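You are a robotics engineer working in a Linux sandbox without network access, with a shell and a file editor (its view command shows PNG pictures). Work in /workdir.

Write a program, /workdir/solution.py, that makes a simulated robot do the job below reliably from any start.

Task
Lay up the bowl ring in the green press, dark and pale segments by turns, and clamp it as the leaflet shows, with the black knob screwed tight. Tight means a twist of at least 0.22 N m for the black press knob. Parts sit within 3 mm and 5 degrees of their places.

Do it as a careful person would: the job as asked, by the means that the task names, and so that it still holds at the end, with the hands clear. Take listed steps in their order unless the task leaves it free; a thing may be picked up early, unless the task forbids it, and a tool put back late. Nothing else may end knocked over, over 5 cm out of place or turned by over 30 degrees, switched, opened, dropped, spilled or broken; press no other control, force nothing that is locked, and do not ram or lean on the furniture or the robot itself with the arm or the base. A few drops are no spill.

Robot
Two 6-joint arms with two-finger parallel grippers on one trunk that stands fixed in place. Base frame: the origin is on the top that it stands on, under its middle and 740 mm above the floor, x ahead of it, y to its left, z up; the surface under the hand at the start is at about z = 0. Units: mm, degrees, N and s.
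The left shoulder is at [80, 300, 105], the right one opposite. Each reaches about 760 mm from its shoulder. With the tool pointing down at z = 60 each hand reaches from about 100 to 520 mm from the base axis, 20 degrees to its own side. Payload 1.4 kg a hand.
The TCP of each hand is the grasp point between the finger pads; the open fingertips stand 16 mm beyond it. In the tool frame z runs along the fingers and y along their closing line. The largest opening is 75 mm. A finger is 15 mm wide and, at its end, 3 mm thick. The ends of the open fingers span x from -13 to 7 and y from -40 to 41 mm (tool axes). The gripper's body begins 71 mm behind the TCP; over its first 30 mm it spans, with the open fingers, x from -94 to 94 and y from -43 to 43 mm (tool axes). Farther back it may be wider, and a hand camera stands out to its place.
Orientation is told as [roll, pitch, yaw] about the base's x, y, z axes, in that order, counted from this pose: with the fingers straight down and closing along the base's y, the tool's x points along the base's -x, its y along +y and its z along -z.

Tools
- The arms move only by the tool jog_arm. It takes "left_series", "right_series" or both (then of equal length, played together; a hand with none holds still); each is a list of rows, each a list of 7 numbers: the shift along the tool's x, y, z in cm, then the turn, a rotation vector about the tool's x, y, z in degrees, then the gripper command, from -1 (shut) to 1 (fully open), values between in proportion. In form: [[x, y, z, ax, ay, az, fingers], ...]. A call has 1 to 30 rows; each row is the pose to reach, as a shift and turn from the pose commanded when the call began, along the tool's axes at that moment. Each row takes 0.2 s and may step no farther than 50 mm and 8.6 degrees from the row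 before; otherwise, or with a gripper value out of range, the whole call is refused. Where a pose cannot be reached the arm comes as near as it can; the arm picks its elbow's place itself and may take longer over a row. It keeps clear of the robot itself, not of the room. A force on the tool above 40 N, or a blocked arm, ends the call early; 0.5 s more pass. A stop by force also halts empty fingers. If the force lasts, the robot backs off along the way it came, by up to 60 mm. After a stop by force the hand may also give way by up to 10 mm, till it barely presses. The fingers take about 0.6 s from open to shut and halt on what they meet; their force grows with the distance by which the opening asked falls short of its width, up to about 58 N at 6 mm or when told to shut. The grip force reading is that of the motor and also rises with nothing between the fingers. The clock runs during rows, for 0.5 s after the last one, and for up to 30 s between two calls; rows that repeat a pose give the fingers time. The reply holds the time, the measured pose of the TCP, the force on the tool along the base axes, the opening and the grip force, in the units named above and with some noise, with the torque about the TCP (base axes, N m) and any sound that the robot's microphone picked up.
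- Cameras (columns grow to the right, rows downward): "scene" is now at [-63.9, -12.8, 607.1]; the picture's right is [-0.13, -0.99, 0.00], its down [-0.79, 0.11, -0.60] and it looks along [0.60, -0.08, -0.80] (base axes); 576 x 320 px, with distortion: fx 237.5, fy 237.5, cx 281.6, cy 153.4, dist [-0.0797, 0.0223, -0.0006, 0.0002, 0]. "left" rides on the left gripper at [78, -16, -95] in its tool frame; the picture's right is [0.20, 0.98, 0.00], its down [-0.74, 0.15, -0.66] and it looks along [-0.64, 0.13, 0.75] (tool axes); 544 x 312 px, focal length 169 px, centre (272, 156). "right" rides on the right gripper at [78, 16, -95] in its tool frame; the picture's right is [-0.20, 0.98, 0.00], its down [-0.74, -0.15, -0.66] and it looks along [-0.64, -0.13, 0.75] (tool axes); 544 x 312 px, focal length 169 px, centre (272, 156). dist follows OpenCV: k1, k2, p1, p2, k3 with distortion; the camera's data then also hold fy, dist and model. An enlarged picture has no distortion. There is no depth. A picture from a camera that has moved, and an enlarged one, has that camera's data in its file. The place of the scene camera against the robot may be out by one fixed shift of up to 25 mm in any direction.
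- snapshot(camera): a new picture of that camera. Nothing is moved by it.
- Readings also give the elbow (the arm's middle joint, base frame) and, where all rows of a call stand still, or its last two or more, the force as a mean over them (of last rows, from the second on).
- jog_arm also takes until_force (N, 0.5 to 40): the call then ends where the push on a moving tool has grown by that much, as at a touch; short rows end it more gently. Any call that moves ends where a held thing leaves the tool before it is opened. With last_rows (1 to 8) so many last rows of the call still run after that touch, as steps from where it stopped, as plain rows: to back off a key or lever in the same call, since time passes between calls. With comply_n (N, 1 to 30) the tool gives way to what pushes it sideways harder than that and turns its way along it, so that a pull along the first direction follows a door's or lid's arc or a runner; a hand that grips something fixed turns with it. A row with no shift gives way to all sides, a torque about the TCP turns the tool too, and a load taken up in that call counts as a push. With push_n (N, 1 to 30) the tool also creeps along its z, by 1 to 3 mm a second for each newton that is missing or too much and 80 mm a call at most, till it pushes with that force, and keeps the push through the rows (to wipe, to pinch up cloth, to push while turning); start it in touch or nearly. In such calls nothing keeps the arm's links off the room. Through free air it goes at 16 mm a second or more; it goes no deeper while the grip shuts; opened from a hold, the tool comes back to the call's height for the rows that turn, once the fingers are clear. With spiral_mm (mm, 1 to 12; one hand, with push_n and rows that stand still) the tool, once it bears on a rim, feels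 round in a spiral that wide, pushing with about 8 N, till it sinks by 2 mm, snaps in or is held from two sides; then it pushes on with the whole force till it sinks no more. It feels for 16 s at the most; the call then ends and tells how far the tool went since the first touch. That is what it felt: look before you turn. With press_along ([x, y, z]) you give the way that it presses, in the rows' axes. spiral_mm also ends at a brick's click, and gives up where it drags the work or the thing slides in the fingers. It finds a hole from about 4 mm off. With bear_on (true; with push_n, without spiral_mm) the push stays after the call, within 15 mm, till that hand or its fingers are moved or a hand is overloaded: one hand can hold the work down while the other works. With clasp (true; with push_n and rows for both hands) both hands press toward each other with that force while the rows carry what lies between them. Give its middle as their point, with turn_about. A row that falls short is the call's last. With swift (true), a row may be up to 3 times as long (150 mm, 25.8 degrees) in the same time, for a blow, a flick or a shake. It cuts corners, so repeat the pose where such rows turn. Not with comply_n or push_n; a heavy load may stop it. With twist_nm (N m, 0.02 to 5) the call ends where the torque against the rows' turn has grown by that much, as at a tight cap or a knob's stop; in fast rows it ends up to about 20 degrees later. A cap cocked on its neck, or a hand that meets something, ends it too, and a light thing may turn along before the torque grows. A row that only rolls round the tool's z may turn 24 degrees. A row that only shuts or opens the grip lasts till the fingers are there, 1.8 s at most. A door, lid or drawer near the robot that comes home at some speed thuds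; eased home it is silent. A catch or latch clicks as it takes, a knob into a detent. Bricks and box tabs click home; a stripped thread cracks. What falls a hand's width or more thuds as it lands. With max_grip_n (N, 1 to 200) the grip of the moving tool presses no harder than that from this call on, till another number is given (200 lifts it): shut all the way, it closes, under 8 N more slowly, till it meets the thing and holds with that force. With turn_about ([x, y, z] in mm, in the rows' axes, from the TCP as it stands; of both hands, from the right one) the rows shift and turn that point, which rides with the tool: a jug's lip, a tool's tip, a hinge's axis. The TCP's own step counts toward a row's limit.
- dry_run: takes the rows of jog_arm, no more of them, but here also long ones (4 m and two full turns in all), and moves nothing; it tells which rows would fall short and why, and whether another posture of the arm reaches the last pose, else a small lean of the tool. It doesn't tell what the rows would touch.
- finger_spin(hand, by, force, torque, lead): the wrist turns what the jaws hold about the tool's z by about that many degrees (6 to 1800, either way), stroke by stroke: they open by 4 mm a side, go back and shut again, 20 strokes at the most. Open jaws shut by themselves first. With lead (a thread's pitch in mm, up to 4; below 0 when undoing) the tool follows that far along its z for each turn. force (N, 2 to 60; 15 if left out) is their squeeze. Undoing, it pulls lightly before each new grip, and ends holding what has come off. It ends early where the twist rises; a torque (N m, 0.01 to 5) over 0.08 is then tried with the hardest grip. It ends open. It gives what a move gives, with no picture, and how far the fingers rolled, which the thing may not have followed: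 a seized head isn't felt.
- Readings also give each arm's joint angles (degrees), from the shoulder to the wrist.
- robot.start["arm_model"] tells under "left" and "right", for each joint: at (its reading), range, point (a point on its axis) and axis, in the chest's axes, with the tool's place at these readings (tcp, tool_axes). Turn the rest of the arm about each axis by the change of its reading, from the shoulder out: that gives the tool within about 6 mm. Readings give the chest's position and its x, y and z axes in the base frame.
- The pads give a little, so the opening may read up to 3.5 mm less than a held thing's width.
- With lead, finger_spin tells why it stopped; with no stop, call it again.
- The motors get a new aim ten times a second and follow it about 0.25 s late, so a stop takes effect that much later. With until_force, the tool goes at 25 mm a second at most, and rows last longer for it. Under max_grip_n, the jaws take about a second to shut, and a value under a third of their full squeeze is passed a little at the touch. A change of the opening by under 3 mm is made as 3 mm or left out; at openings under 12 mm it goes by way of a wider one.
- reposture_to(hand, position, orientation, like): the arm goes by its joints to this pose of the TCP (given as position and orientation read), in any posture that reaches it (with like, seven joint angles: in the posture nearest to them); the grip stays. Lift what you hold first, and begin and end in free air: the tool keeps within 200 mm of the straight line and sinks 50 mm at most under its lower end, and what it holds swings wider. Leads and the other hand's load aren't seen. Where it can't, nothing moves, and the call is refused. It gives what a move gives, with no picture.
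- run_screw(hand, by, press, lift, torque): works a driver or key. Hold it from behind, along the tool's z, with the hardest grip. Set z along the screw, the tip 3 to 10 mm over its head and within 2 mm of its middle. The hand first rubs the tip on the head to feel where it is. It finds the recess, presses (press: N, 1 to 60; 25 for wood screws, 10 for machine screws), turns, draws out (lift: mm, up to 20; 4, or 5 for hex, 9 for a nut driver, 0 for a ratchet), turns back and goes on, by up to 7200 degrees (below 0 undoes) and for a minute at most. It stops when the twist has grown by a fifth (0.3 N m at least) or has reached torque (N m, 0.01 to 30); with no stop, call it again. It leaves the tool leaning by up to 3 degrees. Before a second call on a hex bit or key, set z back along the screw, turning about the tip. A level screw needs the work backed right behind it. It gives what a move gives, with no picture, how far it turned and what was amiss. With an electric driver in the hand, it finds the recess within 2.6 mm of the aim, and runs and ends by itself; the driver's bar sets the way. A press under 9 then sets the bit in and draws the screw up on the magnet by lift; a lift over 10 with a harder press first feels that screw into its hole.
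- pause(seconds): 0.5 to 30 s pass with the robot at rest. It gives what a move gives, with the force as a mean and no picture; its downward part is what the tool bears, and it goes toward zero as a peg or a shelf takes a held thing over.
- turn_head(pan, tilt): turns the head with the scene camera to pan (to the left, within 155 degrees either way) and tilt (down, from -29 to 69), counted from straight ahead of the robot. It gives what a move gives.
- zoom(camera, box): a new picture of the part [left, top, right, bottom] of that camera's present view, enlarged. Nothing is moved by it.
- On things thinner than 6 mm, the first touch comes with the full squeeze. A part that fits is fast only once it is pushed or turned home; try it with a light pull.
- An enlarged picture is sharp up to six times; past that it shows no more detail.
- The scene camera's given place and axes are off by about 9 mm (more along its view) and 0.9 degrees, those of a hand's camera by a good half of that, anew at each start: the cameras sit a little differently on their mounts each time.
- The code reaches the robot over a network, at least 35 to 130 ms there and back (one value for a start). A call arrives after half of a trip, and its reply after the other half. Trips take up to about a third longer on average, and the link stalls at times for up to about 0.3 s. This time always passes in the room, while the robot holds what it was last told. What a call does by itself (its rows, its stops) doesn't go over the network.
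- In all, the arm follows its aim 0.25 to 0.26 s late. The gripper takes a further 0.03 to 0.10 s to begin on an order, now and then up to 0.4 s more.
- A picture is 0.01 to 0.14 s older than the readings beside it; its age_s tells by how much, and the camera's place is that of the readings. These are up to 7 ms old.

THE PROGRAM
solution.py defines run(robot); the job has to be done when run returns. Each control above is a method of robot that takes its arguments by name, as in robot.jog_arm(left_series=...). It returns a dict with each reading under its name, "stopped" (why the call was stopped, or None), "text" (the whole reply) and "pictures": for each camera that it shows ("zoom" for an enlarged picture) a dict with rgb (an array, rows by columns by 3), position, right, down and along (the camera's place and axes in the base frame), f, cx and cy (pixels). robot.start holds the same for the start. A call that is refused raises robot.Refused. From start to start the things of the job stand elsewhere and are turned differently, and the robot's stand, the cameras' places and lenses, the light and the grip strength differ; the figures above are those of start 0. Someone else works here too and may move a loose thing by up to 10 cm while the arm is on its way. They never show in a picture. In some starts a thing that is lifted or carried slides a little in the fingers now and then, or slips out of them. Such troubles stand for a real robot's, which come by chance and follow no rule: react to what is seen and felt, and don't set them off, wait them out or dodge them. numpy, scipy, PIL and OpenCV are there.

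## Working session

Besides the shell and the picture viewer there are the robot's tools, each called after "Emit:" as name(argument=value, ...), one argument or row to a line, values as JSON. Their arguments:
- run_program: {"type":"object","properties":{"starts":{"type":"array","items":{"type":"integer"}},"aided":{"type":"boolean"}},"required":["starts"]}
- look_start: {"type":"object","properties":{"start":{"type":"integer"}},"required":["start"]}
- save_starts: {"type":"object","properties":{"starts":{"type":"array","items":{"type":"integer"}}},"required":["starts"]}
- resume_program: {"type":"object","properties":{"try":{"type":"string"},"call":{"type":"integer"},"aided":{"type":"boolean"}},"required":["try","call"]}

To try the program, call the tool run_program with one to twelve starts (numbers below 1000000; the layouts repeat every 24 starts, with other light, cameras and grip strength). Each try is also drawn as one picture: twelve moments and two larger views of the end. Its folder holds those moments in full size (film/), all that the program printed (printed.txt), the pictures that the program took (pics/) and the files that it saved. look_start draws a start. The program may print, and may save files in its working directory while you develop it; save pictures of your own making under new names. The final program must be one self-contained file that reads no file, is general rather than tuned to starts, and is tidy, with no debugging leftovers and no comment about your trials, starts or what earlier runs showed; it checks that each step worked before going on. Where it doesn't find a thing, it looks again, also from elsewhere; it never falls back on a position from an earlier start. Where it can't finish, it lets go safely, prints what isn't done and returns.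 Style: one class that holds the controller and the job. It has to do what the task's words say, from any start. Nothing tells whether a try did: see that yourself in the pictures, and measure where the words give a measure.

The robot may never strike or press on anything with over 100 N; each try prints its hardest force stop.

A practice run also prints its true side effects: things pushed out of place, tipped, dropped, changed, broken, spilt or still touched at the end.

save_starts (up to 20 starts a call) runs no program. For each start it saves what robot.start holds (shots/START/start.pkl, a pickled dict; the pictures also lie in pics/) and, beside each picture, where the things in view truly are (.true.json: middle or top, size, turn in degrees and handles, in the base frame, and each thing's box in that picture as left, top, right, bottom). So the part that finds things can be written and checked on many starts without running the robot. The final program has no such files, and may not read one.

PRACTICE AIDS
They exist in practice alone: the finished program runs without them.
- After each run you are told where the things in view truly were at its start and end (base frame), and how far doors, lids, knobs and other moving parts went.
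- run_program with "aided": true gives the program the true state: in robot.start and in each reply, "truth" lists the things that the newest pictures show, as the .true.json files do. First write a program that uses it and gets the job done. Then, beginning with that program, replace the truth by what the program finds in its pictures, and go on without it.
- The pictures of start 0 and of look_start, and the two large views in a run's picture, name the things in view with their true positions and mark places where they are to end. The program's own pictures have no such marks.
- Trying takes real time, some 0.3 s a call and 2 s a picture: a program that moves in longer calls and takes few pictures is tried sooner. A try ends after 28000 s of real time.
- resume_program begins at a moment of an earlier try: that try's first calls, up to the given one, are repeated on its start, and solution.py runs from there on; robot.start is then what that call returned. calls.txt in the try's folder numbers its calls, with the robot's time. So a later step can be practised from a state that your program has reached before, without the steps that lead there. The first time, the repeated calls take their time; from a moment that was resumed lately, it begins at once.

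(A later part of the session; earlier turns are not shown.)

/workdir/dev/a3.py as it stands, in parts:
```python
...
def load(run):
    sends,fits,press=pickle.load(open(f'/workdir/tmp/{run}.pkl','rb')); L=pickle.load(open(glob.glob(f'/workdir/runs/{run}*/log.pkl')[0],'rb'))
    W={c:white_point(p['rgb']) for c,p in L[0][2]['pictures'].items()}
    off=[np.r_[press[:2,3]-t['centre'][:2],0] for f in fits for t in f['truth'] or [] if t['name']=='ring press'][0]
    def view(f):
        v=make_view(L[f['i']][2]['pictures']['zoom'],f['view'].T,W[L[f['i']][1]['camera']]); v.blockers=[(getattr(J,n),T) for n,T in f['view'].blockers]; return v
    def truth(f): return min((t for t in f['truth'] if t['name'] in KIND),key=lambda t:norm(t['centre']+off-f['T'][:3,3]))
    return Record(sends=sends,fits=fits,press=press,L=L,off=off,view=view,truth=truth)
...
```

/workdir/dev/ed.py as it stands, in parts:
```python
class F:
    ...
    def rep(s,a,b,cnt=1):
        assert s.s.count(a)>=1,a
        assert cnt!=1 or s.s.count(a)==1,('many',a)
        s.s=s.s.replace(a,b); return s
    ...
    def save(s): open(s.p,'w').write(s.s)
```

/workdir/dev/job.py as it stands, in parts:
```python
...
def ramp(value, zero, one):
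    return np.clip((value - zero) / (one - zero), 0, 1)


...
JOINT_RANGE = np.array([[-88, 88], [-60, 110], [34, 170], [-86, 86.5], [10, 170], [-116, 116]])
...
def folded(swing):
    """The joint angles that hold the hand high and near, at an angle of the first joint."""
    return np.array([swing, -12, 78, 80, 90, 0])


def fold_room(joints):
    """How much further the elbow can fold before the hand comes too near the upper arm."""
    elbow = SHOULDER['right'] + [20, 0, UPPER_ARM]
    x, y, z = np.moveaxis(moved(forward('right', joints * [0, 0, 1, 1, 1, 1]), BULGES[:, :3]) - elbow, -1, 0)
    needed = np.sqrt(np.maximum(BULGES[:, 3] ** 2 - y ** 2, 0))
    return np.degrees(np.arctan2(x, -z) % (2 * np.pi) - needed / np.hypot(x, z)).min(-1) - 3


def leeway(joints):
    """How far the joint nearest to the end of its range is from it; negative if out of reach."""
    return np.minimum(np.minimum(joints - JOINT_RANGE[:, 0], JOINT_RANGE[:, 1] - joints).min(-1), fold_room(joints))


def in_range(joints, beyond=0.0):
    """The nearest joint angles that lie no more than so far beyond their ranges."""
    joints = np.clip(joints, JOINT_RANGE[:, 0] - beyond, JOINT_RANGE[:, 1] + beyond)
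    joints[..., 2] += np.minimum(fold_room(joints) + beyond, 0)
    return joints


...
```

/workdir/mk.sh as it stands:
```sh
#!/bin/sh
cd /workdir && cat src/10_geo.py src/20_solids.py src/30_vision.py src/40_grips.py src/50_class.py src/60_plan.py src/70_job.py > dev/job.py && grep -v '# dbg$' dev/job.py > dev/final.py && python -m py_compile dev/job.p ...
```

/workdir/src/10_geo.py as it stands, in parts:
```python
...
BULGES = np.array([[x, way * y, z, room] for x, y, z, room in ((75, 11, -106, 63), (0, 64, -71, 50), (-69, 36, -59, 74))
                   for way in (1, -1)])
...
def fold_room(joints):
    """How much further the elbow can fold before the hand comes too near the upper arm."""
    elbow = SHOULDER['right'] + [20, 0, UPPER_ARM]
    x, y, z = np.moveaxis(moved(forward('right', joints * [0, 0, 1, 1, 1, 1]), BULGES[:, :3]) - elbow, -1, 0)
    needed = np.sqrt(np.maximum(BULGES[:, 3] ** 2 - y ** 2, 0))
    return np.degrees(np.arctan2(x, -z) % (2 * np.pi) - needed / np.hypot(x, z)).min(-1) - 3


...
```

```bash
cd /workdir && python - <<'E'
import sys; sys.path.insert(0,'dev')
from job import *
import time
print(fold_room(folded(0)), leeway(folded(60)), leeway(folded(-45)))
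rng=np.random.default_rng(0)
q=rng.uniform(JOINT_RANGE[:,0],JOINT_RANGE[:,1],(200000,6))
old=149 + 6 * ramp(abs(q[..., 5]), 40, 85) - q[..., 2] - 0.3 * q[..., 3]
new=fold_room(q)
m=(old>0)&(new<0); print('newly forbidden',m.mean(), q[m][:12].round())
m2=m&(abs(q[:,4]-90)<45)&(q[:,3]>0); print(m2.mean(), np.c_[q[m2][:12],old[m2][:12],new[m2][:12]].round())
m=(old<0)&(new>0); print('newly allowed',m.mean())
print(np.isnan(new).sum(), new.min(), new.max())
# in_range result
r=in_range(q.copy()); print((fold_room(r)<-0.5).mean(), fold_room(r).min(), (r[:,2]<34).mean())
E
(timeout 280 python tmp/t57.py | tail -40); timeout 280 python tmp/t67.py 12 40
```

```text
47.3830965478456 6.5 6.5
newly forbidden 5e-06 [[-30.  40. 123.  86.  49. -23.]]
5e-06 [[-30.  40. 123.  86.  49. -23.   0.  -0.]]
newly allowed 0.07789
0 -24.245343522098864 336.8103983399819
0.016195 -22.378511481178585 0.0
2 dark [251. 306.] long up | l w22 cost 16.6 pick 4 put 63 top 1
5 dark [326. 506.] long up | l w48 cost 11.0 pick 21 put 42 top 1
5 pale [ 258. -127.] long dn | l w22 cost 20.0 pick 7 put 63 top 1
6 pale [251. 402.] long dn | l w22 cost 17.6 pick 4 put 63 top 1
6 pale [253.  -8.] long up | r w48 cost 13.3 pick 35 put 31 top 1
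8 dark [255. 448.] long up | l w48 cost 13.4 pick 21 put 42 top 1
8 pale [248. -83.] long dn | l w22 cost 16.1 pick 4 put 63 top 1
9 pale [ 260. -594.] long up | r w48 cost 11.6 pick 18 put 46 top 1
10 dark [245. 299.] long dn | l w22 cost 17.7 pick 14 put 64 top 1
11 dark [197. -53.] long up | r w48 cost 13.3 pick 35 put 31 top 1
11 pale [ 206. -290.] long up | r w22 cost 21.2 pick 18 put 64 top 1
12 dark [151.  49.] long up | l w22 cost 17.7 pick 0 put 63 top 1
12 pale [ 155. -484.] long dn | r w22 cost 19.2 pick 11 put 63 top 1
13 dark [255. -80.] long dn | r w22 cost 18.9 pick 11 put 63 top 1
13 dark [ 251. -489.] long up | r w48 cost 13.4 pick 14 put 49 top 1
15 dark [335. 513.] long dn | l w22 cost 16.3 pick 14 put 64 top 1
15 pale [254. 389.] long up | l w22 cost 16.0 pick 11 put 63 top 1
16 dark [238. 320.] long up | l w22 cost 16.4 pick 14 put 64 top 1
17 pale [370. 508.] long dn | l w22 cost 17.9 pick 11 put 63 top 1
18 pale [250. -21.] long dn | l w22 cost 15.6 pick 4 put 63 top 1
19 dark [ 248. -458.] long dn | r w22 cost 17.6 pick 18 put 64 top 1
20 pale [196.  49.] long up | l w48 cost 14.7 pick 32 put 32 top 1
1790 29
2 collar 664.0 -8.0 671 1 | 2 collar 690.0 77.0 668 1 | 3 collar 673.0 -142.0 633 1 | 4 collar 619.0 -76.0 602 1 | 4 collar 615.0 -59.0 605 1 | 5 collar 684.0 81.0 661 1 | 5 collar 672.0 -20.0 673 1 | 5 collar 663.0 73.0 644 1 | 7 collar 659.0 -201.0 607 1 | 7 collar 680.0 -220.0 625 1 | 7 collar 682.0 -221.0 627 1 | 10 collar 689.0 106.0 658 1 | 10 collar 687.0 195.0 635 1 | 15 collar 684.0 87.0 659 1 | 15 collar 668.0 94.0 642 1 | 15 collar 676.0 103.0 647 1 | 16 collar 690.0 393.0 637 1 | 16 collar 697.0 326.0 637 1 | 16 collar 680.0 310.0 621 1 | 19 collar 659.0 -235.0 603 1 | 19 collar 674.0 -217.0 620 1 | 19 collar 670.0 -249.0 612 1 |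 20 collar 613.0 -70.0 599 1 | 20 collar 652.0 -143.0 612 1 | 21 collar 627.0 -87.0 606 1 | 21 collar 649.0 -33.0 647 1 | 21 collar 615.0 -24.0 620 1 | 21 collar 627.0 9.0 638 1 | 22 collar 688.0 302.0 628 1 | 
near own base 0 of 79 other 29
```

```bash
cd /workdir && cat dev/ed.py | head -20 && python - <<'E'
import sys; sys.path.insert(0,'dev')
from ed import F
F('10_geo.py').rep("""    needed = np.sqrt(np.maximum(BULGES[:, 3] ** 2 - y ** 2, 0))
    return np.degrees(np.arctan2(x, -z) % (2 * np.pi) - needed / np.hypot(x, z)).min(-1) - 3
""","""    needed = np.sqrt(np.maximum(BULGES[:, 3] ** 2 - y ** 2, 0))
    return np.degrees(np.pi / 2 + np.arctan2(z, x) - needed / np.hypot(x, z)).min(-1) - 3
""").save()
E
./mk.sh && python - <<'E'
import sys; sys.path.insert(0,'/workdir/dev')
from job import *
rng=np.random.default_rng(0)
q=rng.uniform(JOINT_RANGE[:,0],JOINT_RANGE[:,1],(200000,6))
old=149 + 6 * ramp(abs(q[..., 5]), 40, 85) - q[..., 2] - 0.3 * q[..., 3]
new=fold_room(q)
print(fold_room(folded(0)), new.min(), new.max(), ((old>0)&(new<0)).mean(), ((old<0)&(new>0)).mean())
r=in_range(q.copy()); print((fold_room(r)<-0.5).mean(), fold_room(r).min(), r[:,2].min())
import pickle,glob
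for f in glob.glob('/workdir/runs/044_*/probe.pkl'):
    P=pickle.load(open(f,'rb')); print(f,len(P), P[0])
E
```

```text
class F:
    def __init__(s,name): s.p='/workdir/src/'+name; s.s=open(s.p).read()
    def rep(s,a,b,cnt=1):
        assert s.s.count(a)>=1,a
        assert cnt!=1 or s.s.count(a)==1,('many',a)
        s.s=s.s.replace(a,b); return s
    def between(s,a,b,new):
        i=s.s.index(a); k=s.s.index(b,i); s.s=s.s[:i]+new+s.s[k:]; return s
    def save(s): open(s.p,'w').write(s.s)
  1880 dev/job.py
  1857 dev/final.py
  3737 total
47.38309654784558 -45.74923395611788 171.73367211139228 5e-06 0.069125
0.0 -1.163513729807164e-13 34.000093399967554
/workdir/runs/044_start9/probe.pkl 660 ('left', array([ 19.18152634, -19.75893719, 143.78288141,  78.47449843,
       104.96721176, -90.72743104]), "left hand would fall short: row 4 (row 4: the arm would meet the robot's body; short by 17.0 mm and 16.0 degrees; no clear posture reaches the last pose from here; it does with the tool turned by [-13.0, 26.0, -7.0] degrees about the base axes)")
/workdir/runs/044_start20/probe.pkl 660 ('left', array([-30.14004575, -24.03916666, 144.90430341,  52.76113045,
        86.53948864,  30.0048387 ]), 'every row is in reach')
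```

```bash
cd /workdir && awk 'length>120' dev/final.py | wc -l; grep -n "dbg" dev/final.py | wc -l; cp dev/final.py dev/final_045.py; cp dev/final.py solution.py
```

```text
0
0
```

Emit:
run_program(
  starts=[3116,3007,3034,3040,3112,4801,4809,4811,4812,4820,4826,4842],
)

```text
start 3116: the program ran to its end; ended at 834 s after 573 calls; force stops 0; side effects: none; picture: runs/045_start3116/film.png
truly, at the start (base frame, mm): walnut segment middle [280.0, 80.0, 25.0], turned -90.0 degrees; maple segment middle [196.0, 49.0, 11.0], turned -133.0 degrees; walnut segment middle [234.0, -81.0, 25.0], turned -8.0 degrees; maple segment middle [337.0, 111.0, 25.0], turned 150.0 degrees; walnut segment middle [336.0, 47.0, 25.0], turned -38.0 degrees; maple segment middle [326.0, -97.0, 25.0], turned 8.0 degrees; walnut segment middle [475.0, 82.0, 25.0], turned 67.0 degrees; maple segment middle [217.0, -385.0, 20.0], turned 164.0 degrees; walnut segment middle [275.0, -445.0, 25.0], turned 82.0 degrees; maple segment middle [291.0, -511.0, 25.0], turned -134.0 degrees; clear press plate middle [460.0, -420.0, 33.0], turned -90.0 degrees; brass collar middle [561.0, -109.0, 19.0], turned 3.0 degrees; black press knob middle [390.0, -566.0, 25.0], turned -27.0 degrees; truck chassis middle [410.0, 550.0, 149.0], turned 92.0 degrees; truck chassis middle [410.0, 550.0, 167.0], turned 91.0 degrees; truck chassis middle [410.0, 550.0, 185.0], turned 92.0 degrees
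truly, at the end (base frame, mm): walnut segment middle [318.0, -182.0, 39.0], turned 54.0 degrees; maple segment middle [421.0, -258.0, 39.0], turned -126.0 degrees; walnut segment middle [389.0, -159.0, 39.0], turned -18.0 degrees; maple segment middle [305.0, -219.0, 39.0], turned 90.0 degrees; walnut segment middle [434.0, -220.0, 39.0], turned -91.0 degrees; maple segment middle [350.0, -159.0, 39.0], turned 18.0 degrees; walnut segment middle [388.0, -281.0, 39.0], turned -163.0 degrees; maple segment middle [349.0, -281.0, 39.0], turned 161.0 degrees; walnut segment middle [317.0, -257.0, 39.0], turned 125.0 degrees; maple segment middle [421.0, -182.0, 39.0], turned -54.0 degrees; clear press plate middle [369.0, -220.0, 62.0], turned -57.0 degrees; brass collar middle [369.0, -220.0, 79.0], turned -10.0 degrees; black press knob middle [370.0, -220.0, 95.0], turned -18.0 degrees; wheel tray middle [180.0, 570.0, 163.0], turned 89.0 degrees; truck chassis middle [410.0, 550.0, 185.0], turned 92.0 degrees; truck chassis middle [410.0, 550.0, 167.0], turned 91.0 degrees
Starting this step afresh: a move stopped in row 18 (right hand): the held thing left the tool; the commanded pose is now the measured one.
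Starting this step afresh: the pale segment is not where it was.
The ring is laid up and clamped.

start 3007: the program ran to its end; ended at 724 s after 510 calls; force stops 0; side effects: none; picture: runs/045_start3007/film.png
truly, at the start (base frame, mm): walnut segment middle [312.0, 109.0, 25.0], turned -95.0 degrees; maple segment middle [330.0, 5.0, 25.0], turned 90.0 degrees; walnut segment middle [261.0, -69.0, 11.0], turned 114.0 degrees; maple segment middle [388.0, 123.0, 25.0], turned -77.0 degrees; walnut segment middle [396.0, 5.0, 25.0], turned -96.0 degrees; maple segment middle [382.0, -93.0, 25.0], turned -179.0 degrees; walnut segment middle [529.0, 41.0, 25.0], turned -6.0 degrees; maple segment middle [291.0, -375.0, 25.0], turned -160.0 degrees; walnut segment middle [325.0, -445.0, 25.0], turned 82.0 degrees; maple segment middle [344.0, -514.0, 25.0], turned 178.0 degrees; clear press plate middle [510.0, -420.0, 33.0], turned -90.0 degrees; brass collar middle [605.0, -262.0, 19.0], turned 25.0 degrees; black press knob middle [405.0, -530.0, 25.0], turned 180.0 degrees; truck chassis middle [460.0, 550.0, 149.0], turned 92.0 degrees; truck chassis middle [460.0, 550.0, 167.0], turned 91.0 degrees; truck chassis middle [460.0, 550.0, 185.0], turned 92.0 degrees
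truly, at the end (base frame, mm): walnut segment middle [484.0, -221.0, 39.0], turned -90.0 degrees; maple segment middle [356.0, -220.0, 39.0], turned 90.0 degrees; walnut segment middle [368.0, -182.0, 39.0], turned 54.0 degrees; maple segment middle [400.0, -160.0, 39.0], turned 18.0 degrees; walnut segment middle [440.0, -281.0, 39.0], turned -162.0 degrees; maple segment middle [473.0, -183.0, 39.0], turned -55.0 degrees; walnut segment middle [441.0, -160.0, 39.0], turned -18.0 degrees; maple segment middle [472.0, -258.0, 39.0], turned -126.0 degrees; walnut segment middle [368.0, -257.0, 39.0], turned 126.0 degrees; maple segment middle [400.0, -281.0, 39.0], turned 162.0 degrees; clear press plate middle [421.0, -220.0, 62.0], turned -61.0 degrees; brass collar middle [420.0, -220.0, 79.0], turned 38.0 degrees; black press knob middle [420.0, -220.0, 95.0], turned 172.0 degrees; truck chassis middle [460.0, 550.0, 185.0], turned 92.0 degrees; truck chassis middle [460.0, 550.0, 167.0], turned 91.0 degrees; truck chassis middle [460.0, 550.0, 149.0], turned 92.0 degrees
The ring is laid up and clamped.

start 3034: the program ran to its end; ended at 806 s after 545 calls; force stops 0; side effects: none; picture: runs/045_start3034/film.png
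truly, at the start (base frame, mm): walnut segment middle [305.0, 456.0, 25.0], turned 32.0 degrees; maple segment middle [282.0, 367.0, 25.0], turned -61.0 degrees; walnut segment middle [245.0, 299.0, 11.0], turned 75.0 degrees; maple segment middle [396.0, 430.0, 25.0], turned 82.0 degrees; walnut segment middle [396.0, 355.0, 25.0], turned -96.0 degrees; maple segment middle [377.0, 283.0, 25.0], turned 99.0 degrees; walnut segment middle [480.0, 455.0, 25.0], turned -138.0 degrees; maple segment middle [287.0, -30.0, 25.0], turned 68.0 degrees; walnut segment middle [339.0, -94.0, 25.0], turned 110.0 degrees; maple segment middle [319.0, -200.0, 25.0], turned -85.0 degrees; clear press plate middle [510.0, -70.0, 33.0], turned -90.0 degrees; brass collar middle [627.0, 123.0, 13.0], turned 26.0 degrees; black press knob middle [447.0, -241.0, 20.0], turned -175.0 degrees; ring press middle [420.0, 130.0, 57.0], turned -90.0 degrees; bowl ring board middle [450.0, 130.0, 11.0], turned -90.0 degrees; bowl ring leaflet middle [768.0, 129.0, 133.0], turned -94.0 degrees
truly, at the end (base frame, mm): walnut segment middle [439.0, 191.0, 39.0], turned -18.0 degrees; maple segment middle [471.0, 92.0, 39.0], turned -126.0 degrees; walnut segment middle [484.0, 129.0, 39.0], turned -90.0 degrees; maple segment middle [399.0, 191.0, 39.0], turned 18.0 degrees; walnut segment middle [439.0, 69.0, 39.0], turned -162.0 degrees; maple segment middle [356.0, 130.0, 39.0], turned 90.0 degrees; walnut segment middle [368.0, 93.0, 39.0], turned 126.0 degrees; maple segment middle [400.0, 69.0, 39.0], turned 162.0 degrees; walnut segment middle [368.0, 167.0, 39.0], turned 54.0 degrees; maple segment middle [472.0, 168.0, 39.0], turned -54.0 degrees; clear press plate middle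 [420.0, 130.0, 62.0], turned -73.0 degrees; brass collar middle [419.0, 130.0, 79.0], turned 10.0 degrees; black press knob middle [420.0, 130.0, 95.0], turned 168.0 degrees; large toy wheel middle [183.0, 827.0, 151.0], turned 89.0 degrees; wheel tray middle [230.0, 920.0, 163.0], turned 89.0 degrees
Starting this step afresh: the brass collar is not where it was.
Starting this step afresh: the brass collar is not where it was.
The ring is laid up and clamped.

start 3040: the program ran to its end; ended at 840 s after 555 calls; force stops 0; side effects: none; picture: runs/045_start3040/film.png
truly, at the start (base frame, mm): walnut segment middle [266.0, 459.0, 19.0], turned -149.0 degrees; maple segment middle [268.0, 404.0, 20.0], turned 49.0 degrees; walnut segment middle [238.0, 320.0, 11.0], turned -103.0 degrees; maple segment middle [396.0, 430.0, 25.0], turned 82.0 degrees; walnut segment middle [396.0, 355.0, 25.0], turned -96.0 degrees; maple segment middle [386.0, 288.0, 25.0], turned 155.0 degrees; walnut segment middle [493.0, 421.0, 25.0], turned -166.0 degrees; maple segment middle [325.0, -20.0, 25.0], turned -82.0 degrees; walnut segment middle [268.0, -72.0, 21.0], turned 146.0 degrees; maple segment middle [289.0, -230.0, 20.0], turned 52.0 degrees; clear press plate middle [510.0, -70.0, 33.0], turned -90.0 degrees; brass collar middle [608.0, 344.0, 19.0], turned 36.0 degrees; black press knob middle [376.0, -135.0, 25.0], turned 149.0 degrees; large toy wheel middle [183.0, 827.0, 151.0], turned 89.0 degrees; wheel tray middle [230.0, 920.0, 163.0], turned 89.0 degrees; truck chassis middle [460.0, 900.0, 149.0], turned 92.0 degrees
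truly, at the end (base frame, mm): walnut segment middle [439.0, 69.0, 39.0], turned -162.0 degrees; maple segment middle [399.0, 69.0, 39.0], turned 162.0 degrees; walnut segment middle [439.0, 191.0, 39.0], turned -18.0 degrees; maple segment middle [400.0, 191.0, 39.0], turned 18.0 degrees; walnut segment middle [484.0, 129.0, 39.0], turned -90.0 degrees; maple segment middle [356.0, 130.0, 39.0], turned 90.0 degrees; walnut segment middle [368.0, 93.0, 39.0], turned 126.0 degrees; maple segment middle [471.0, 168.0, 39.0], turned -54.0 degrees; walnut segment middle [368.0, 168.0, 39.0], turned 54.0 degrees; maple segment middle [471.0, 92.0, 39.0], turned -126.0 degrees; clear press plate middle [420.0, 130.0, 62.0], turned -72.0 degrees; brass collar middle [420.0, 130.0, 79.0], turned 7.0 degrees; black press knob middle [420.0, 130.0, 95.0], turned 121.0 degrees; wheel tray middle [230.0, 920.0, 163.0], turned 89.0 degrees
Starting this step afresh: no way to take the pale segment as it was seen.
The ring is laid up and clamped.

start 3112: the program ran to its end; ended at 840 s after 573 calls; force stops 0; side effects: none; picture: runs/045_start3112/film.png
truly, at the start (base frame, mm): walnut segment middle [266.0, 459.0, 19.0], turned -149.0 degrees; maple segment middle [268.0, 404.0, 20.0], turned 49.0 degrees; walnut segment middle [238.0, 320.0, 11.0], turned -103.0 degrees; maple segment middle [396.0, 430.0, 25.0], turned 82.0 degrees; walnut segment middle [396.0, 355.0, 25.0], turned -96.0 degrees; maple segment middle [386.0, 288.0, 25.0], turned 155.0 degrees; walnut segment middle [493.0, 421.0, 25.0], turned -166.0 degrees; maple segment middle [325.0, -20.0, 25.0], turned -82.0 degrees; walnut segment middle [268.0, -72.0, 21.0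], turned 146.0 degrees; maple segment middle [289.0, -230.0, 20.0], turned 52.0 degrees; clear press plate middle [510.0, -70.0, 33.0], turned -90.0 degrees; brass collar middle [608.0, 344.0, 19.0], turned 36.0 degrees; black press knob middle [376.0, -135.0, 25.0], turned 149.0 degrees; wheel tray middle [230.0, 920.0, 163.0], turned 89.0 degrees; truck chassis middle [460.0, 900.0, 149.0], turned 92.0 degrees; truck chassis middle [460.0, 900.0, 167.0], turned 91.0 degrees
truly, at the end (base frame, mm): walnut segment middle [440.0, 191.0, 39.0], turned -18.0 degrees; maple segment middle [472.0, 93.0, 39.0], turned -126.0 degrees; walnut segment middle [369.0, 168.0, 39.0], turned 54.0 degrees; maple segment middle [401.0, 191.0, 39.0], turned 18.0 degrees; walnut segment middle [439.0, 69.0, 39.0], turned -162.0 degrees; maple segment middle [356.0, 131.0, 39.0], turned 89.0 degrees; walnut segment middle [368.0, 93.0, 39.0], turned 125.0 degrees; maple segment middle [472.0, 168.0, 39.0], turned -54.0 degrees; walnut segment middle [484.0, 130.0, 39.0], turned -90.0 degrees; maple segment middle [399.0, 70.0, 39.0], turned 161.0 degrees; clear press plate middle [421.0, 130.0, 62.0], turned -78.0 degrees; brass collar middle [420.0, 130.0, 79.0], turned 6.0 degrees; black press knob middle [420.0, 130.0, 95.0], turned 111.0 degrees; wheel tray middle [230.0, 920.0, 163.0], turned 89.0 degrees
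The ring is laid up and clamped.

start 4801: the program ran to its end; ended at 678 s after 433 calls; force stops 0; side effects: none; picture: runs/045_start4801/film.png
truly, at the start (base frame, mm): walnut segment middle [280.0, 80.0, 25.0], turned -90.0 degrees; maple segment middle [205.0, 28.0, 11.0], turned 139.0 degrees; walnut segment middle [234.0, -162.0, 25.0], turned 90.0 degrees; maple segment middle [346.0, 80.0, 25.0], turned 82.0 degrees; walnut segment middle [332.0, 27.0, 25.0], turned -171.0 degrees; maple segment middle [346.0, -70.0, 25.0], turned -90.0 degrees; walnut segment middle [412.0, 80.0, 25.0], turned 90.0 degrees; maple segment middle [202.0, -307.0, 11.0], turned 91.0 degrees; maple segment middle [249.0, -560.0, 25.0], turned -133.0 degrees; clear press plate middle [460.0, -420.0, 33.0], turned -90.0 degrees; brass collar middle [408.0, -52.0, 19.0], turned -150.0 degrees; black press knob middle [355.0, -530.0, 25.0], turned -180.0 degrees; ring press middle [370.0, -220.0, 57.0], turned -90.0 degrees; bowl ring board middle [400.0, -220.0, 11.0], turned -90.0 degrees; truck chassis middle [410.0, 550.0, 149.0], turned 92.0 degrees; truck chassis middle [410.0, 550.0, 167.0], turned 91.0 degrees
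truly, at the end (base frame, mm): walnut segment middle [389.0, -281.0, 39.0], turned -163.0 degrees; maple segment middle [306.0, -218.0, 39.0], turned 89.0 degrees; walnut segment middle [319.0, -181.0, 39.0], turned 53.0 degrees; maple segment middle [352.0, -159.0, 39.0], turned 17.0 degrees; walnut segment middle [318.0, -256.0, 39.0], turned 125.0 degrees; maple segment middle [421.0, -258.0, 39.0], turned -126.0 degrees; walnut segment middle [391.0, -159.0, 39.0], turned -19.0 degrees; maple segment middle [349.0, -281.0, 39.0], turned 161.0 degrees; walnut segment middle [435.0, -220.0, 39.0], turned -90.0 degrees; maple segment middle [423.0, -183.0, 39.0], turned -54.0 degrees; clear press plate middle [371.0, -220.0, 62.0], turned -58.0 degrees; brass collar middle [370.0, -220.0, 79.0], turned -177.0 degrees; black press knob middle [370.0, -220.0, 95.0], turned 173.0 degrees; truck chassis middle [410.0, 550.0, 185.0], turned 92.0 degrees; truck chassis middle [410.0, 550.0, 167.0], turned 91.0 degrees; truck chassis middle [410.0, 550.0, 149.0], turned 92.0 degrees
The ring is laid up and clamped.

start 4809: the program ran to its end; ended at 669 s after 455 calls; force stops 0; side effects: none; picture: runs/045_start4809/film.png
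truly, at the start (base frame, mm): walnut segment middle [211.0, 39.0, 19.0], turned 28.0 degrees; maple segment middle [280.0, 5.0, 25.0], turned 90.0 degrees; walnut segment middle [251.0, -85.0, 25.0], turned -149.0 degrees; maple segment middle [345.0, 109.0, 25.0], turned 13.0 degrees; walnut segment middle [358.0, -1.0, 25.0], turned 84.0 degrees; maple segment middle [346.0, -70.0, 25.0], turned -90.0 degrees; walnut segment middle [442.0, 123.0, 25.0], turned 19.0 degrees; walnut segment middle [216.0, -484.0, 19.0], turned -149.0 degrees; maple segment middle [260.0, -594.0, 11.0], turned -5.0 degrees; clear press plate middle [460.0, -420.0, 33.0], turned -90.0 degrees; brass collar middle [519.0, -173.0, 19.0], turned -24.0 degrees; black press knob middle [387.0, -563.0, 25.0], turned -159.0 degrees; ring press middle [370.0, -220.0, 57.0], turned -90.0 degrees; bowl ring board middle [400.0, -220.0, 11.0], turned -90.0 degrees; truck chassis middle [410.0, 550.0, 149.0], turned 92.0 degrees; truck chassis middle [410.0, 550.0, 167.0], turned 91.0 degrees
truly, at the end (base frame, mm): walnut segment middle [434.0, -221.0, 39.0], turned -90.0 degrees; maple segment middle [306.0, -220.0, 39.0], turned 90.0 degrees; walnut segment middle [390.0, -281.0, 39.0], turned -162.0 degrees; maple segment middle [422.0, -183.0, 39.0], turned -55.0 degrees; walnut segment middle [318.0, -183.0, 39.0], turned 54.0 degrees; maple segment middle [422.0, -258.0, 39.0], turned -126.0 degrees; walnut segment middle [391.0, -160.0, 39.0], turned -18.0 degrees; maple segment middle [349.0, -281.0, 39.0], turned 161.0 degrees; walnut segment middle [318.0, -258.0, 39.0], turned 126.0 degrees; maple segment middle [350.0, -160.0, 39.0], turned 18.0 degrees; clear press plate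 middle [369.0, -220.0, 62.0], turned -60.0 degrees; brass collar middle [369.0, -221.0, 79.0], turned -23.0 degrees; black press knob middle [370.0, -220.0, 95.0], turned -151.0 degrees; truck chassis middle [410.0, 550.0, 185.0], turned 92.0 degrees; truck chassis middle [410.0, 550.0, 167.0], turned 91.0 degrees; truck chassis middle [410.0, 550.0, 149.0], turned 92.0 degrees
The ring is laid up and clamped.

start 4811: the program ran to its end; ended at 700 s after 463 calls; force stops 0; side effects: none; picture: runs/045_start4811/film.png
truly, at the start (base frame, mm): walnut segment middle [203.0, 38.0, 11.0], turned -28.0 degrees; maple segment middle [280.0, 5.0, 25.0], turned 90.0 degrees; walnut segment middle [197.0, -53.0, 11.0], turned -36.0 degrees; maple segment middle [368.0, 93.0, 25.0], turned -82.0 degrees; walnut segment middle [379.0, 17.0, 25.0], turned -156.0 degrees; maple segment middle [346.0, -70.0, 25.0], turned -90.0 degrees; walnut segment middle [421.0, 102.0, 25.0], turned 8.0 degrees; maple segment middle [206.0, -290.0, 11.0], turned -159.0 degrees; walnut segment middle [275.0, -445.0, 25.0], turned 82.0 degrees; maple segment middle [260.0, -504.0, 25.0], turned 5.0 degrees; clear press plate middle [460.0, -420.0, 33.0], turned -90.0 degrees; brass collar middle [512.0, -10.0, 19.0], turned -45.0 degrees; black press knob middle [355.0, -530.0, 25.0], turned 180.0 degrees; ring press middle [370.0, -220.0, 57.0], turned -90.0 degrees; bowl ring board middle [400.0, -220.0, 11.0], turned -90.0 degrees; truck chassis middle [410.0, 550.0, 149.0], turned 92.0 degrees
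truly, at the end (base frame, mm): walnut segment middle [434.0, -219.0, 39.0], turned -90.0 degrees; maple segment middle [350.0, -159.0, 39.0], turned 18.0 degrees; walnut segment middle [318.0, -182.0, 39.0], turned 54.0 degrees; maple segment middle [421.0, -182.0, 39.0], turned -54.0 degrees; walnut segment middle [390.0, -281.0, 39.0], turned -161.0 degrees; maple segment middle [422.0, -257.0, 39.0], turned -125.0 degrees; walnut segment middle [389.0, -159.0, 39.0], turned -18.0 degrees; maple segment middle [349.0, -280.0, 39.0], turned 162.0 degrees; walnut segment middle [317.0, -257.0, 39.0], turned 126.0 degrees; maple segment middle [305.0, -220.0, 39.0], turned 90.0 degrees; clear press plate middle [369.0, -219.0, 62.0], turned -62.0 degrees; brass collar middle [369.0, -220.0, 79.0], turned -72.0 degrees; black press knob middle [370.0, -220.0, 95.0], turned 177.0 degrees; truck chassis middle [410.0, 550.0, 185.0], turned 92.0 degrees; truck chassis middle [410.0, 550.0, 167.0], turned 91.0 degrees; truck chassis middle [410.0, 550.0, 149.0], turned 92.0 degrees
The ring is laid up and clamped.

start 4812: the program ran to its end; ended at 959 s after 624 calls; force stops 0; side effects: none; picture: runs/045_start4812/film.png
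truly, at the start (base frame, mm): walnut segment middle [151.0, 49.0, 11.0], turned -21.0 degrees; maple segment middle [162.0, -16.0, 11.0], turned 119.0 degrees; walnut segment middle [164.0, -108.0, 19.0], turned -151.0 degrees; maple segment middle [286.0, 105.0, 25.0], turned -138.0 degrees; walnut segment middle [296.0, 5.0, 25.0], turned -96.0 degrees; maple segment middle [296.0, -70.0, 25.0], turned -90.0 degrees; walnut segment middle [361.0, 113.0, 25.0], turned -77.0 degrees; maple segment middle [243.0, -354.0, 25.0], turned 7.0 degrees; maple segment middle [155.0, -484.0, 11.0], turned 14.0 degrees; clear press plate middle [410.0, -420.0, 33.0], turned -90.0 degrees; brass collar middle [471.0, -245.0, 19.0], turned 72.0 degrees; black press knob middle [276.0, -561.0, 25.0], turned 103.0 degrees; bowl ring board middle [350.0, -220.0, 11.0], turned -90.0 degrees; ring press middle [320.0, -220.0, 57.0], turned -90.0 degrees; truck chassis middle [360.0, 550.0, 149.0], turned 92.0 degrees; truck chassis middle [445.0, 550.0, 149.0], turned 90.0 degrees
truly, at the end (base frame, mm): walnut segment middle [269.0, -182.0, 39.0], turned 54.0 degrees; maple segment middle [256.0, -220.0, 39.0], turned 90.0 degrees; walnut segment middle [340.0, -159.0, 39.0], turned -18.0 degrees; maple segment middle [300.0, -281.0, 39.0], turned 161.0 degrees; walnut segment middle [340.0, -281.0, 39.0], turned -162.0 degrees; maple segment middle [372.0, -258.0, 39.0], turned -126.0 degrees; walnut segment middle [384.0, -220.0, 39.0], turned -90.0 degrees; maple segment middle [301.0, -159.0, 39.0], turned 18.0 degrees; walnut segment middle [268.0, -257.0, 39.0], turned 126.0 degrees; maple segment middle [372.0, -183.0, 39.0], turned 126.0 degrees; clear press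 plate middle [320.0, -220.0, 62.0], turned -61.0 degrees; brass collar middle [319.0, -220.0, 79.0], turned 74.0 degrees; black press knob middle [320.0, -220.0, 95.0], turned 125.0 degrees; truck chassis middle [360.0, 550.0, 149.0], turned 92.0 degrees; truck chassis middle [445.0, 550.0, 185.0], turned 93.0 degrees; truck chassis middle [445.0, 550.0, 167.0], turned 90.0 degrees
Starting this step afresh: the dark segment is not where it was.
Starting this step afresh: the segment does not go down into the trough.
Starting this step afresh: the fingers missed the pale segment.
The ring is laid up and clamped.

start 4820: the program ran to its end; ended at 1722 s after 895 calls; force stops 0; side effects: none; picture: runs/045_start4820/film.png
truly, at the start (base frame, mm): walnut segment middle [280.0, 80.0, 25.0], turned -90.0 degrees; maple segment middle [196.0, 49.0, 11.0], turned -133.0 degrees; walnut segment middle [234.0, -81.0, 25.0], turned -8.0 degrees; maple segment middle [337.0, 111.0, 25.0], turned 150.0 degrees; walnut segment middle [336.0, 47.0, 25.0], turned -38.0 degrees; maple segment middle [326.0, -97.0, 25.0], turned 8.0 degrees; walnut segment middle [475.0, 82.0, 25.0], turned 67.0 degrees; maple segment middle [217.0, -385.0, 20.0], turned 164.0 degrees; walnut segment middle [275.0, -445.0, 25.0], turned 82.0 degrees; maple segment middle [291.0, -511.0, 25.0], turned -134.0 degrees; clear press plate middle [460.0, -420.0, 33.0], turned -90.0 degrees; brass collar middle [561.0, -109.0, 19.0], turned 3.0 degrees; black press knob middle [390.0, -566.0, 25.0], turned -27.0 degrees; truck chassis middle [410.0, 550.0, 149.0], turned 92.0 degrees; truck chassis middle [410.0, 550.0, 167.0], turned 91.0 degrees; truck chassis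 middle [410.0, 550.0, 185.0], turned 92.0 degrees
truly, at the end (base frame, mm): walnut segment middle [388.0, -281.0, 39.0], turned -163.0 degrees; maple segment middle [421.0, -259.0, 39.0], turned -127.0 degrees; walnut segment middle [388.0, -159.0, 39.0], turned -17.0 degrees; maple segment middle [307.0, -221.0, 39.0], turned 90.0 degrees; walnut segment middle [434.0, -221.0, 39.0], turned -91.0 degrees; maple segment middle [349.0, -159.0, 39.0], turned 19.0 degrees; walnut segment middle [318.0, -183.0, 39.0], turned 55.0 degrees; maple segment middle [149.0, -328.0, 11.0], turned -179.0 degrees; walnut segment middle [320.0, -259.0, 39.0], turned 126.0 degrees; maple segment middle [421.0, -182.0, 39.0], turned -54.0 degrees; clear press plate middle [460.0, -420.0, 33.0], turned -90.0 degrees; brass collar middle [561.0, -109.0, 19.0], turned 3.0 degrees; black press knob middle [390.0, -566.0, 25.0], turned -27.0 degrees; truck chassis middle [410.0, 550.0, 185.0], turned 92.0 degrees; truck chassis middle [410.0, 550.0, 167.0], turned 91.0 degrees; truck chassis middle [410.0, 550.0, 149.0], turned 92.0 degrees
p afresh: no way to take the pale segment as it was seen.
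Starting this step afresh: no way to take the pale segment as it was seen.
Starting this step afresh: no way to take the pale segment as it was seen.
Starting this step afresh: no way to take the pale segment as it was seen.
Starting this step afresh: no way to take the pale segment as it was seen.
Starting this step afresh: no way to take the pale segment as it was seen.
Starting this step afresh: no way to take the pale segment as it was seen.
Starting this step afresh: no way to take the pale segment as it was seen.
Starting this step afresh: no way to take the pale segment as it was seen.
Starting this step afresh: no way to take the pale segment as it was seen.
Starting this step afresh: no way to take the pale segment as it was seen.
Starting this step afresh: no way to take the pale segment as it was seen.
Starting this step afresh: no way to take the pale segment as it was seen.
Starting this step afresh: no way to take the pale segment as it was seen.
Starting this step afresh: no way to take the pale segment as it was seen.
Starting this step afresh: no way to take the pale segment as it was seen.
Starting this step afresh: no way to take the pale segment as it was seen.
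Starting this step afresh: no way to take the pale segment as it was seen.
Starting this step afresh: no way to take the pale segment as it was seen.
Starting this step afresh: no way to take the pale segment as it was seen.
Starting this step afresh: no way to take the pale segment as it was seen.
Starting this step afresh: no way to take the pale segment as it was seen.
Starting this step afresh: no way to take the pale segment as it was seen.
Starting this step afresh: no way to take the pale segment as it was seen.
Starting this step afresh: no way to take the pale segment as it was seen.
Starting this step afresh: no way to take the pale segment as it was seen.
Starting this step afresh: no way to take the pale segment as it was seen.
Starting this step afresh: no way to take the pale segment as it was seen.
Starting this step afresh: no way to take the pale segment as it was seen.
Starting this step afresh: no way to take the pale segment as it was seen.
Starting this step afresh: no way to take the pale segment as it was seen.
Starting this step afresh: no way to take the pale segment as it was seen.
Giving up: too many steps went amiss.
Not done: 1 x pale segment, 1 x clear plate, 1 x brass collar, 1 x black knob.

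start 4826: the program ran to its end; ended at 831 s after 526 calls; force stops 0; side effects: none; picture: runs/045_start4826/film.png
truly, at the start (base frame, mm): walnut segment middle [302.0, 459.0, 25.0], turned 179.0 degrees; maple segment middle [268.0, 412.0, 19.0], turned -159.0 degrees; walnut segment middle [251.0, 306.0, 11.0], turned -70.0 degrees; maple segment middle [389.0, 493.0, 20.0], turned 44.0 degrees; walnut segment middle [396.0, 355.0, 25.0], turned -96.0 degrees; maple segment middle [392.0, 266.0, 25.0], turned 147.0 degrees; walnut segment middle [528.0, 474.0, 25.0], turned -135.0 degrees; maple segment middle [268.0, 75.0, 21.0], turned 162.0 degrees; walnut segment middle [261.0, -90.0, 11.0], turned 97.0 degrees; maple segment middle [295.0, -169.0, 25.0], turned -82.0 degrees; clear press plate middle [510.0, -70.0, 33.0], turned -90.0 degrees; brass collar middle [633.0, 55.0, 13.0], turned 91.0 degrees; black press knob middle [376.0, -198.0, 25.0], turned -125.0 degrees; large toy wheel middle [183.0, 827.0, 151.0], turned 89.0 degrees; wheel tray middle [230.0, 920.0, 163.0], turned 89.0 degrees; truck chassis middle [460.0, 900.0, 149.0], turned 92.0 degrees
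truly, at the end (base frame, mm): walnut segment middle [368.0, 93.0, 39.0], turned 125.0 degrees; maple segment middle [472.0, 93.0, 39.0], turned -126.0 degrees; walnut segment middle [439.0, 191.0, 39.0], turned -17.0 degrees; maple segment middle [400.0, 191.0, 39.0], turned 18.0 degrees; walnut segment middle [484.0, 131.0, 39.0], turned -89.0 degrees; maple segment middle [356.0, 130.0, 39.0], turned 90.0 degrees; walnut segment middle [439.0, 69.0, 39.0], turned -163.0 degrees; maple segment middle [400.0, 69.0, 39.0], turned 162.0 degrees; walnut segment middle [368.0, 168.0, 39.0], turned 54.0 degrees; maple segment middle [471.0, 168.0, 39.0], turned -53.0 degrees; clear press plate middle [421.0, 130.0, 62.0], turned -78.0 degrees; brass collar middle [420.0, 130.0, 79.0], turned 79.0 degrees; black press knob middle [420.0, 130.0, 95.0], turned -87.0 degrees; large toy wheel middle [183.0, 827.0, 151.0], turned 89.0 degrees; wheel tray middle [230.0, 920.0, 163.0], turned 89.0 degrees
Starting this step afresh: the brass collar is not where it was.
The ring is laid up and clamped.

start 4842: the program ran to its end; ended at 734 s after 493 calls; force stops 0; side effects: none; picture: runs/045_start4842/film.png
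truly, at the start (base frame, mm): walnut segment middle [301.0, 447.0, 25.0], turned 35.0 degrees; maple segment middle [330.0, 355.0, 25.0], turned 90.0 degrees; walnut segment middle [253.0, 308.0, 11.0], turned -12.0 degrees; maple segment middle [373.0, 443.0, 25.0], turned 112.0 degrees; walnut segment middle [439.0, 406.0, 25.0], turned -10.0 degrees; maple segment middle [396.0, 280.0, 25.0], turned -90.0 degrees; walnut segment middle [466.0, 470.0, 25.0], turned -21.0 degrees; maple segment middle [250.0, -21.0, 11.0], turned 83.0 degrees; walnut segment middle [311.0, -97.0, 25.0], turned -178.0 degrees; maple segment middle [328.0, -195.0, 25.0], turned -50.0 degrees; clear press plate middle [510.0, -70.0, 33.0], turned -90.0 degrees; brass collar middle [567.0, 78.0, 19.0], turned -18.0 degrees; black press knob middle [387.0, -132.0, 25.0], turned 173.0 degrees; ring press middle [420.0, 130.0, 57.0], turned -90.0 degrees; bowl ring board middle [450.0, 130.0, 11.0], turned -90.0 degrees; orange t-shirt middle [800.0, -298.0, 43.0], its own corners (two of the hem, then the upper outer ends) [[694.0, -276.0, 8.0], [915.0, -247.0, 17.0], [860.0, -302.0, 7.0], [767.0, -302.0, 7.0]], the middle of its top edge [896.0, -326.0, 8.0], 17% lying open
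truly, at the end (base frame, mm): walnut segment middle [439.0, 191.0, 39.0], turned -18.0 degrees; maple segment middle [400.0, 191.0, 39.0], turned 18.0 degrees; walnut segment middle [368.0, 168.0, 39.0], turned 54.0 degrees; maple segment middle [356.0, 131.0, 39.0], turned 90.0 degrees; walnut segment middle [368.0, 93.0, 39.0], turned 125.0 degrees; maple segment middle [399.0, 69.0, 39.0], turned 161.0 degrees; walnut segment middle [484.0, 129.0, 39.0], turned -90.0 degrees; maple segment middle [471.0, 92.0, 39.0], turned -126.0 degrees; walnut segment middle [439.0, 69.0, 39.0], turned -162.0 degrees; maple segment middle [472.0, 168.0, 39.0], turned -54.0 degrees; clear press plate middle [421.0, 130.0, 62.0], turned -82.0 degrees; brass collar middle [420.0, 131.0, 79.0], turned -17.0 degrees; black press knob middle [420.0, 130.0, 95.0], turned 158.0 degrees; large toy wheel middle [183.0, 827.0, 151.0], turned 89.0 degrees; wheel tray middle [230.0, 920.0, 163.0], turned 89.0 degrees
The ring is laid up and clamped.
```

View /workdir/runs/045_start4820/film.png

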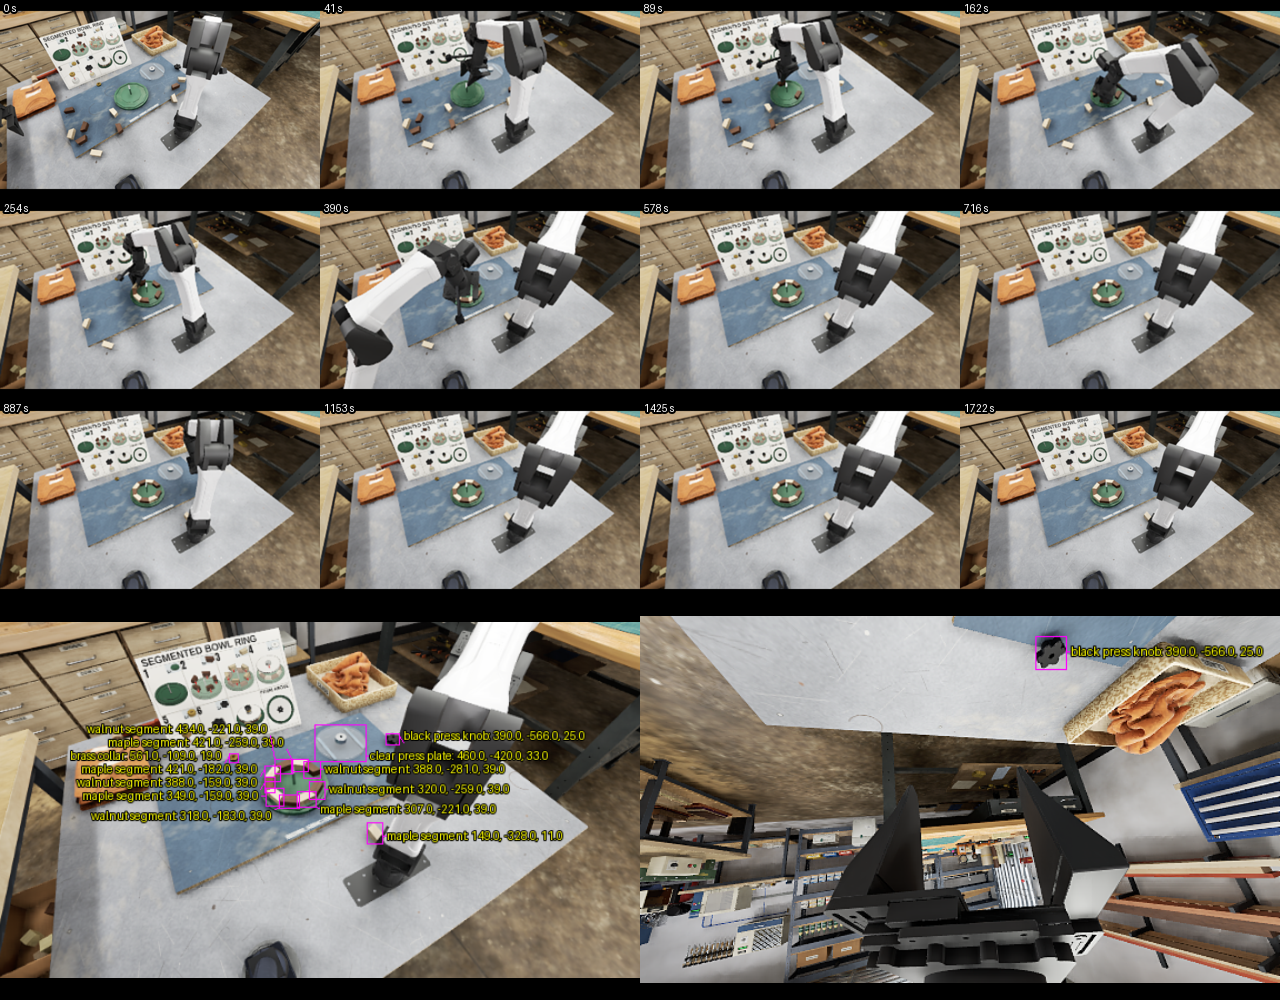

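```bash
cd /workdir; uniq -c runs/045_start4820/printed.txt; ls runs | grep -E "start(20|44|2420|3020|3116|4820)$"; for r in $(ls runs | grep -E "start(20|44|2420|3020|3116|4820)$"); do echo $r; uniq -c runs/$r/printed.txt | head -4; done; ls runs/045_start4820/pics | wc -l; ls runs/045_start4820/pics | tail -4; grep -n -E "zoom|snapshot" runs/045_start4820/calls.txt | tail -8 | cut -c1-200
```

```text
      1 Starting this step afresh: the segment does not go down into the trough.
      1 Starting this step afresh: the pale segment is not where it was.
     46 Starting this step afresh: no way to take the pale segment as it was seen.
      1 Giving up: too many steps went amiss.
      1 Not done: 1 x pale segment, 1 x clear plate, 1 x brass collar, 1 x black knob.
025_start20
030_start2420
041_start3020
043_start3116
044_start20
045_start3116
045_start4820
025_start20
030_start2420
      1 The ring is laid up and clamped.
041_start3020
043_start3116
      1 Starting this step afresh: the pale segment is not where it was.
     48 Starting this step afresh: no way to take the pale segment as it was seen.
      1 Giving up: too many steps went amiss.
      1 Not done: 1 x pale segment, 1 x clear plate, 1 x brass collar, 1 x black knob.
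044_start20
045_start3116
      1 Starting this step afresh: a move stopped in row 18 (right hand): the held thing left the tool; the commanded pose is now the measured one.
      1 Starting this step afresh: the pale segment is not where it was.
      1 The ring is laid up and clamped.
045_start4820
      1 Starting this step afresh: the segment does not go down into the trough.
      1 Starting this step afresh: the pale segment is not where it was.
     46 Starting this step afresh: no way to take the pale segment as it was seen.
      1 Giving up: too many steps went amiss.
788
959_zoom.json
959_zoom.png
961_zoom.json
961_zoom.png
882:882 1689.4 s zoom
884:884 1695.3 s zoom
885:885 1699.3 s zoom
886:886 1699.5 s zoom
887:887 1703.0 s zoom
890:890 1709.4 s zoom
892:892 1712.1 s zoom
894:894 1716.2 s zoom
```

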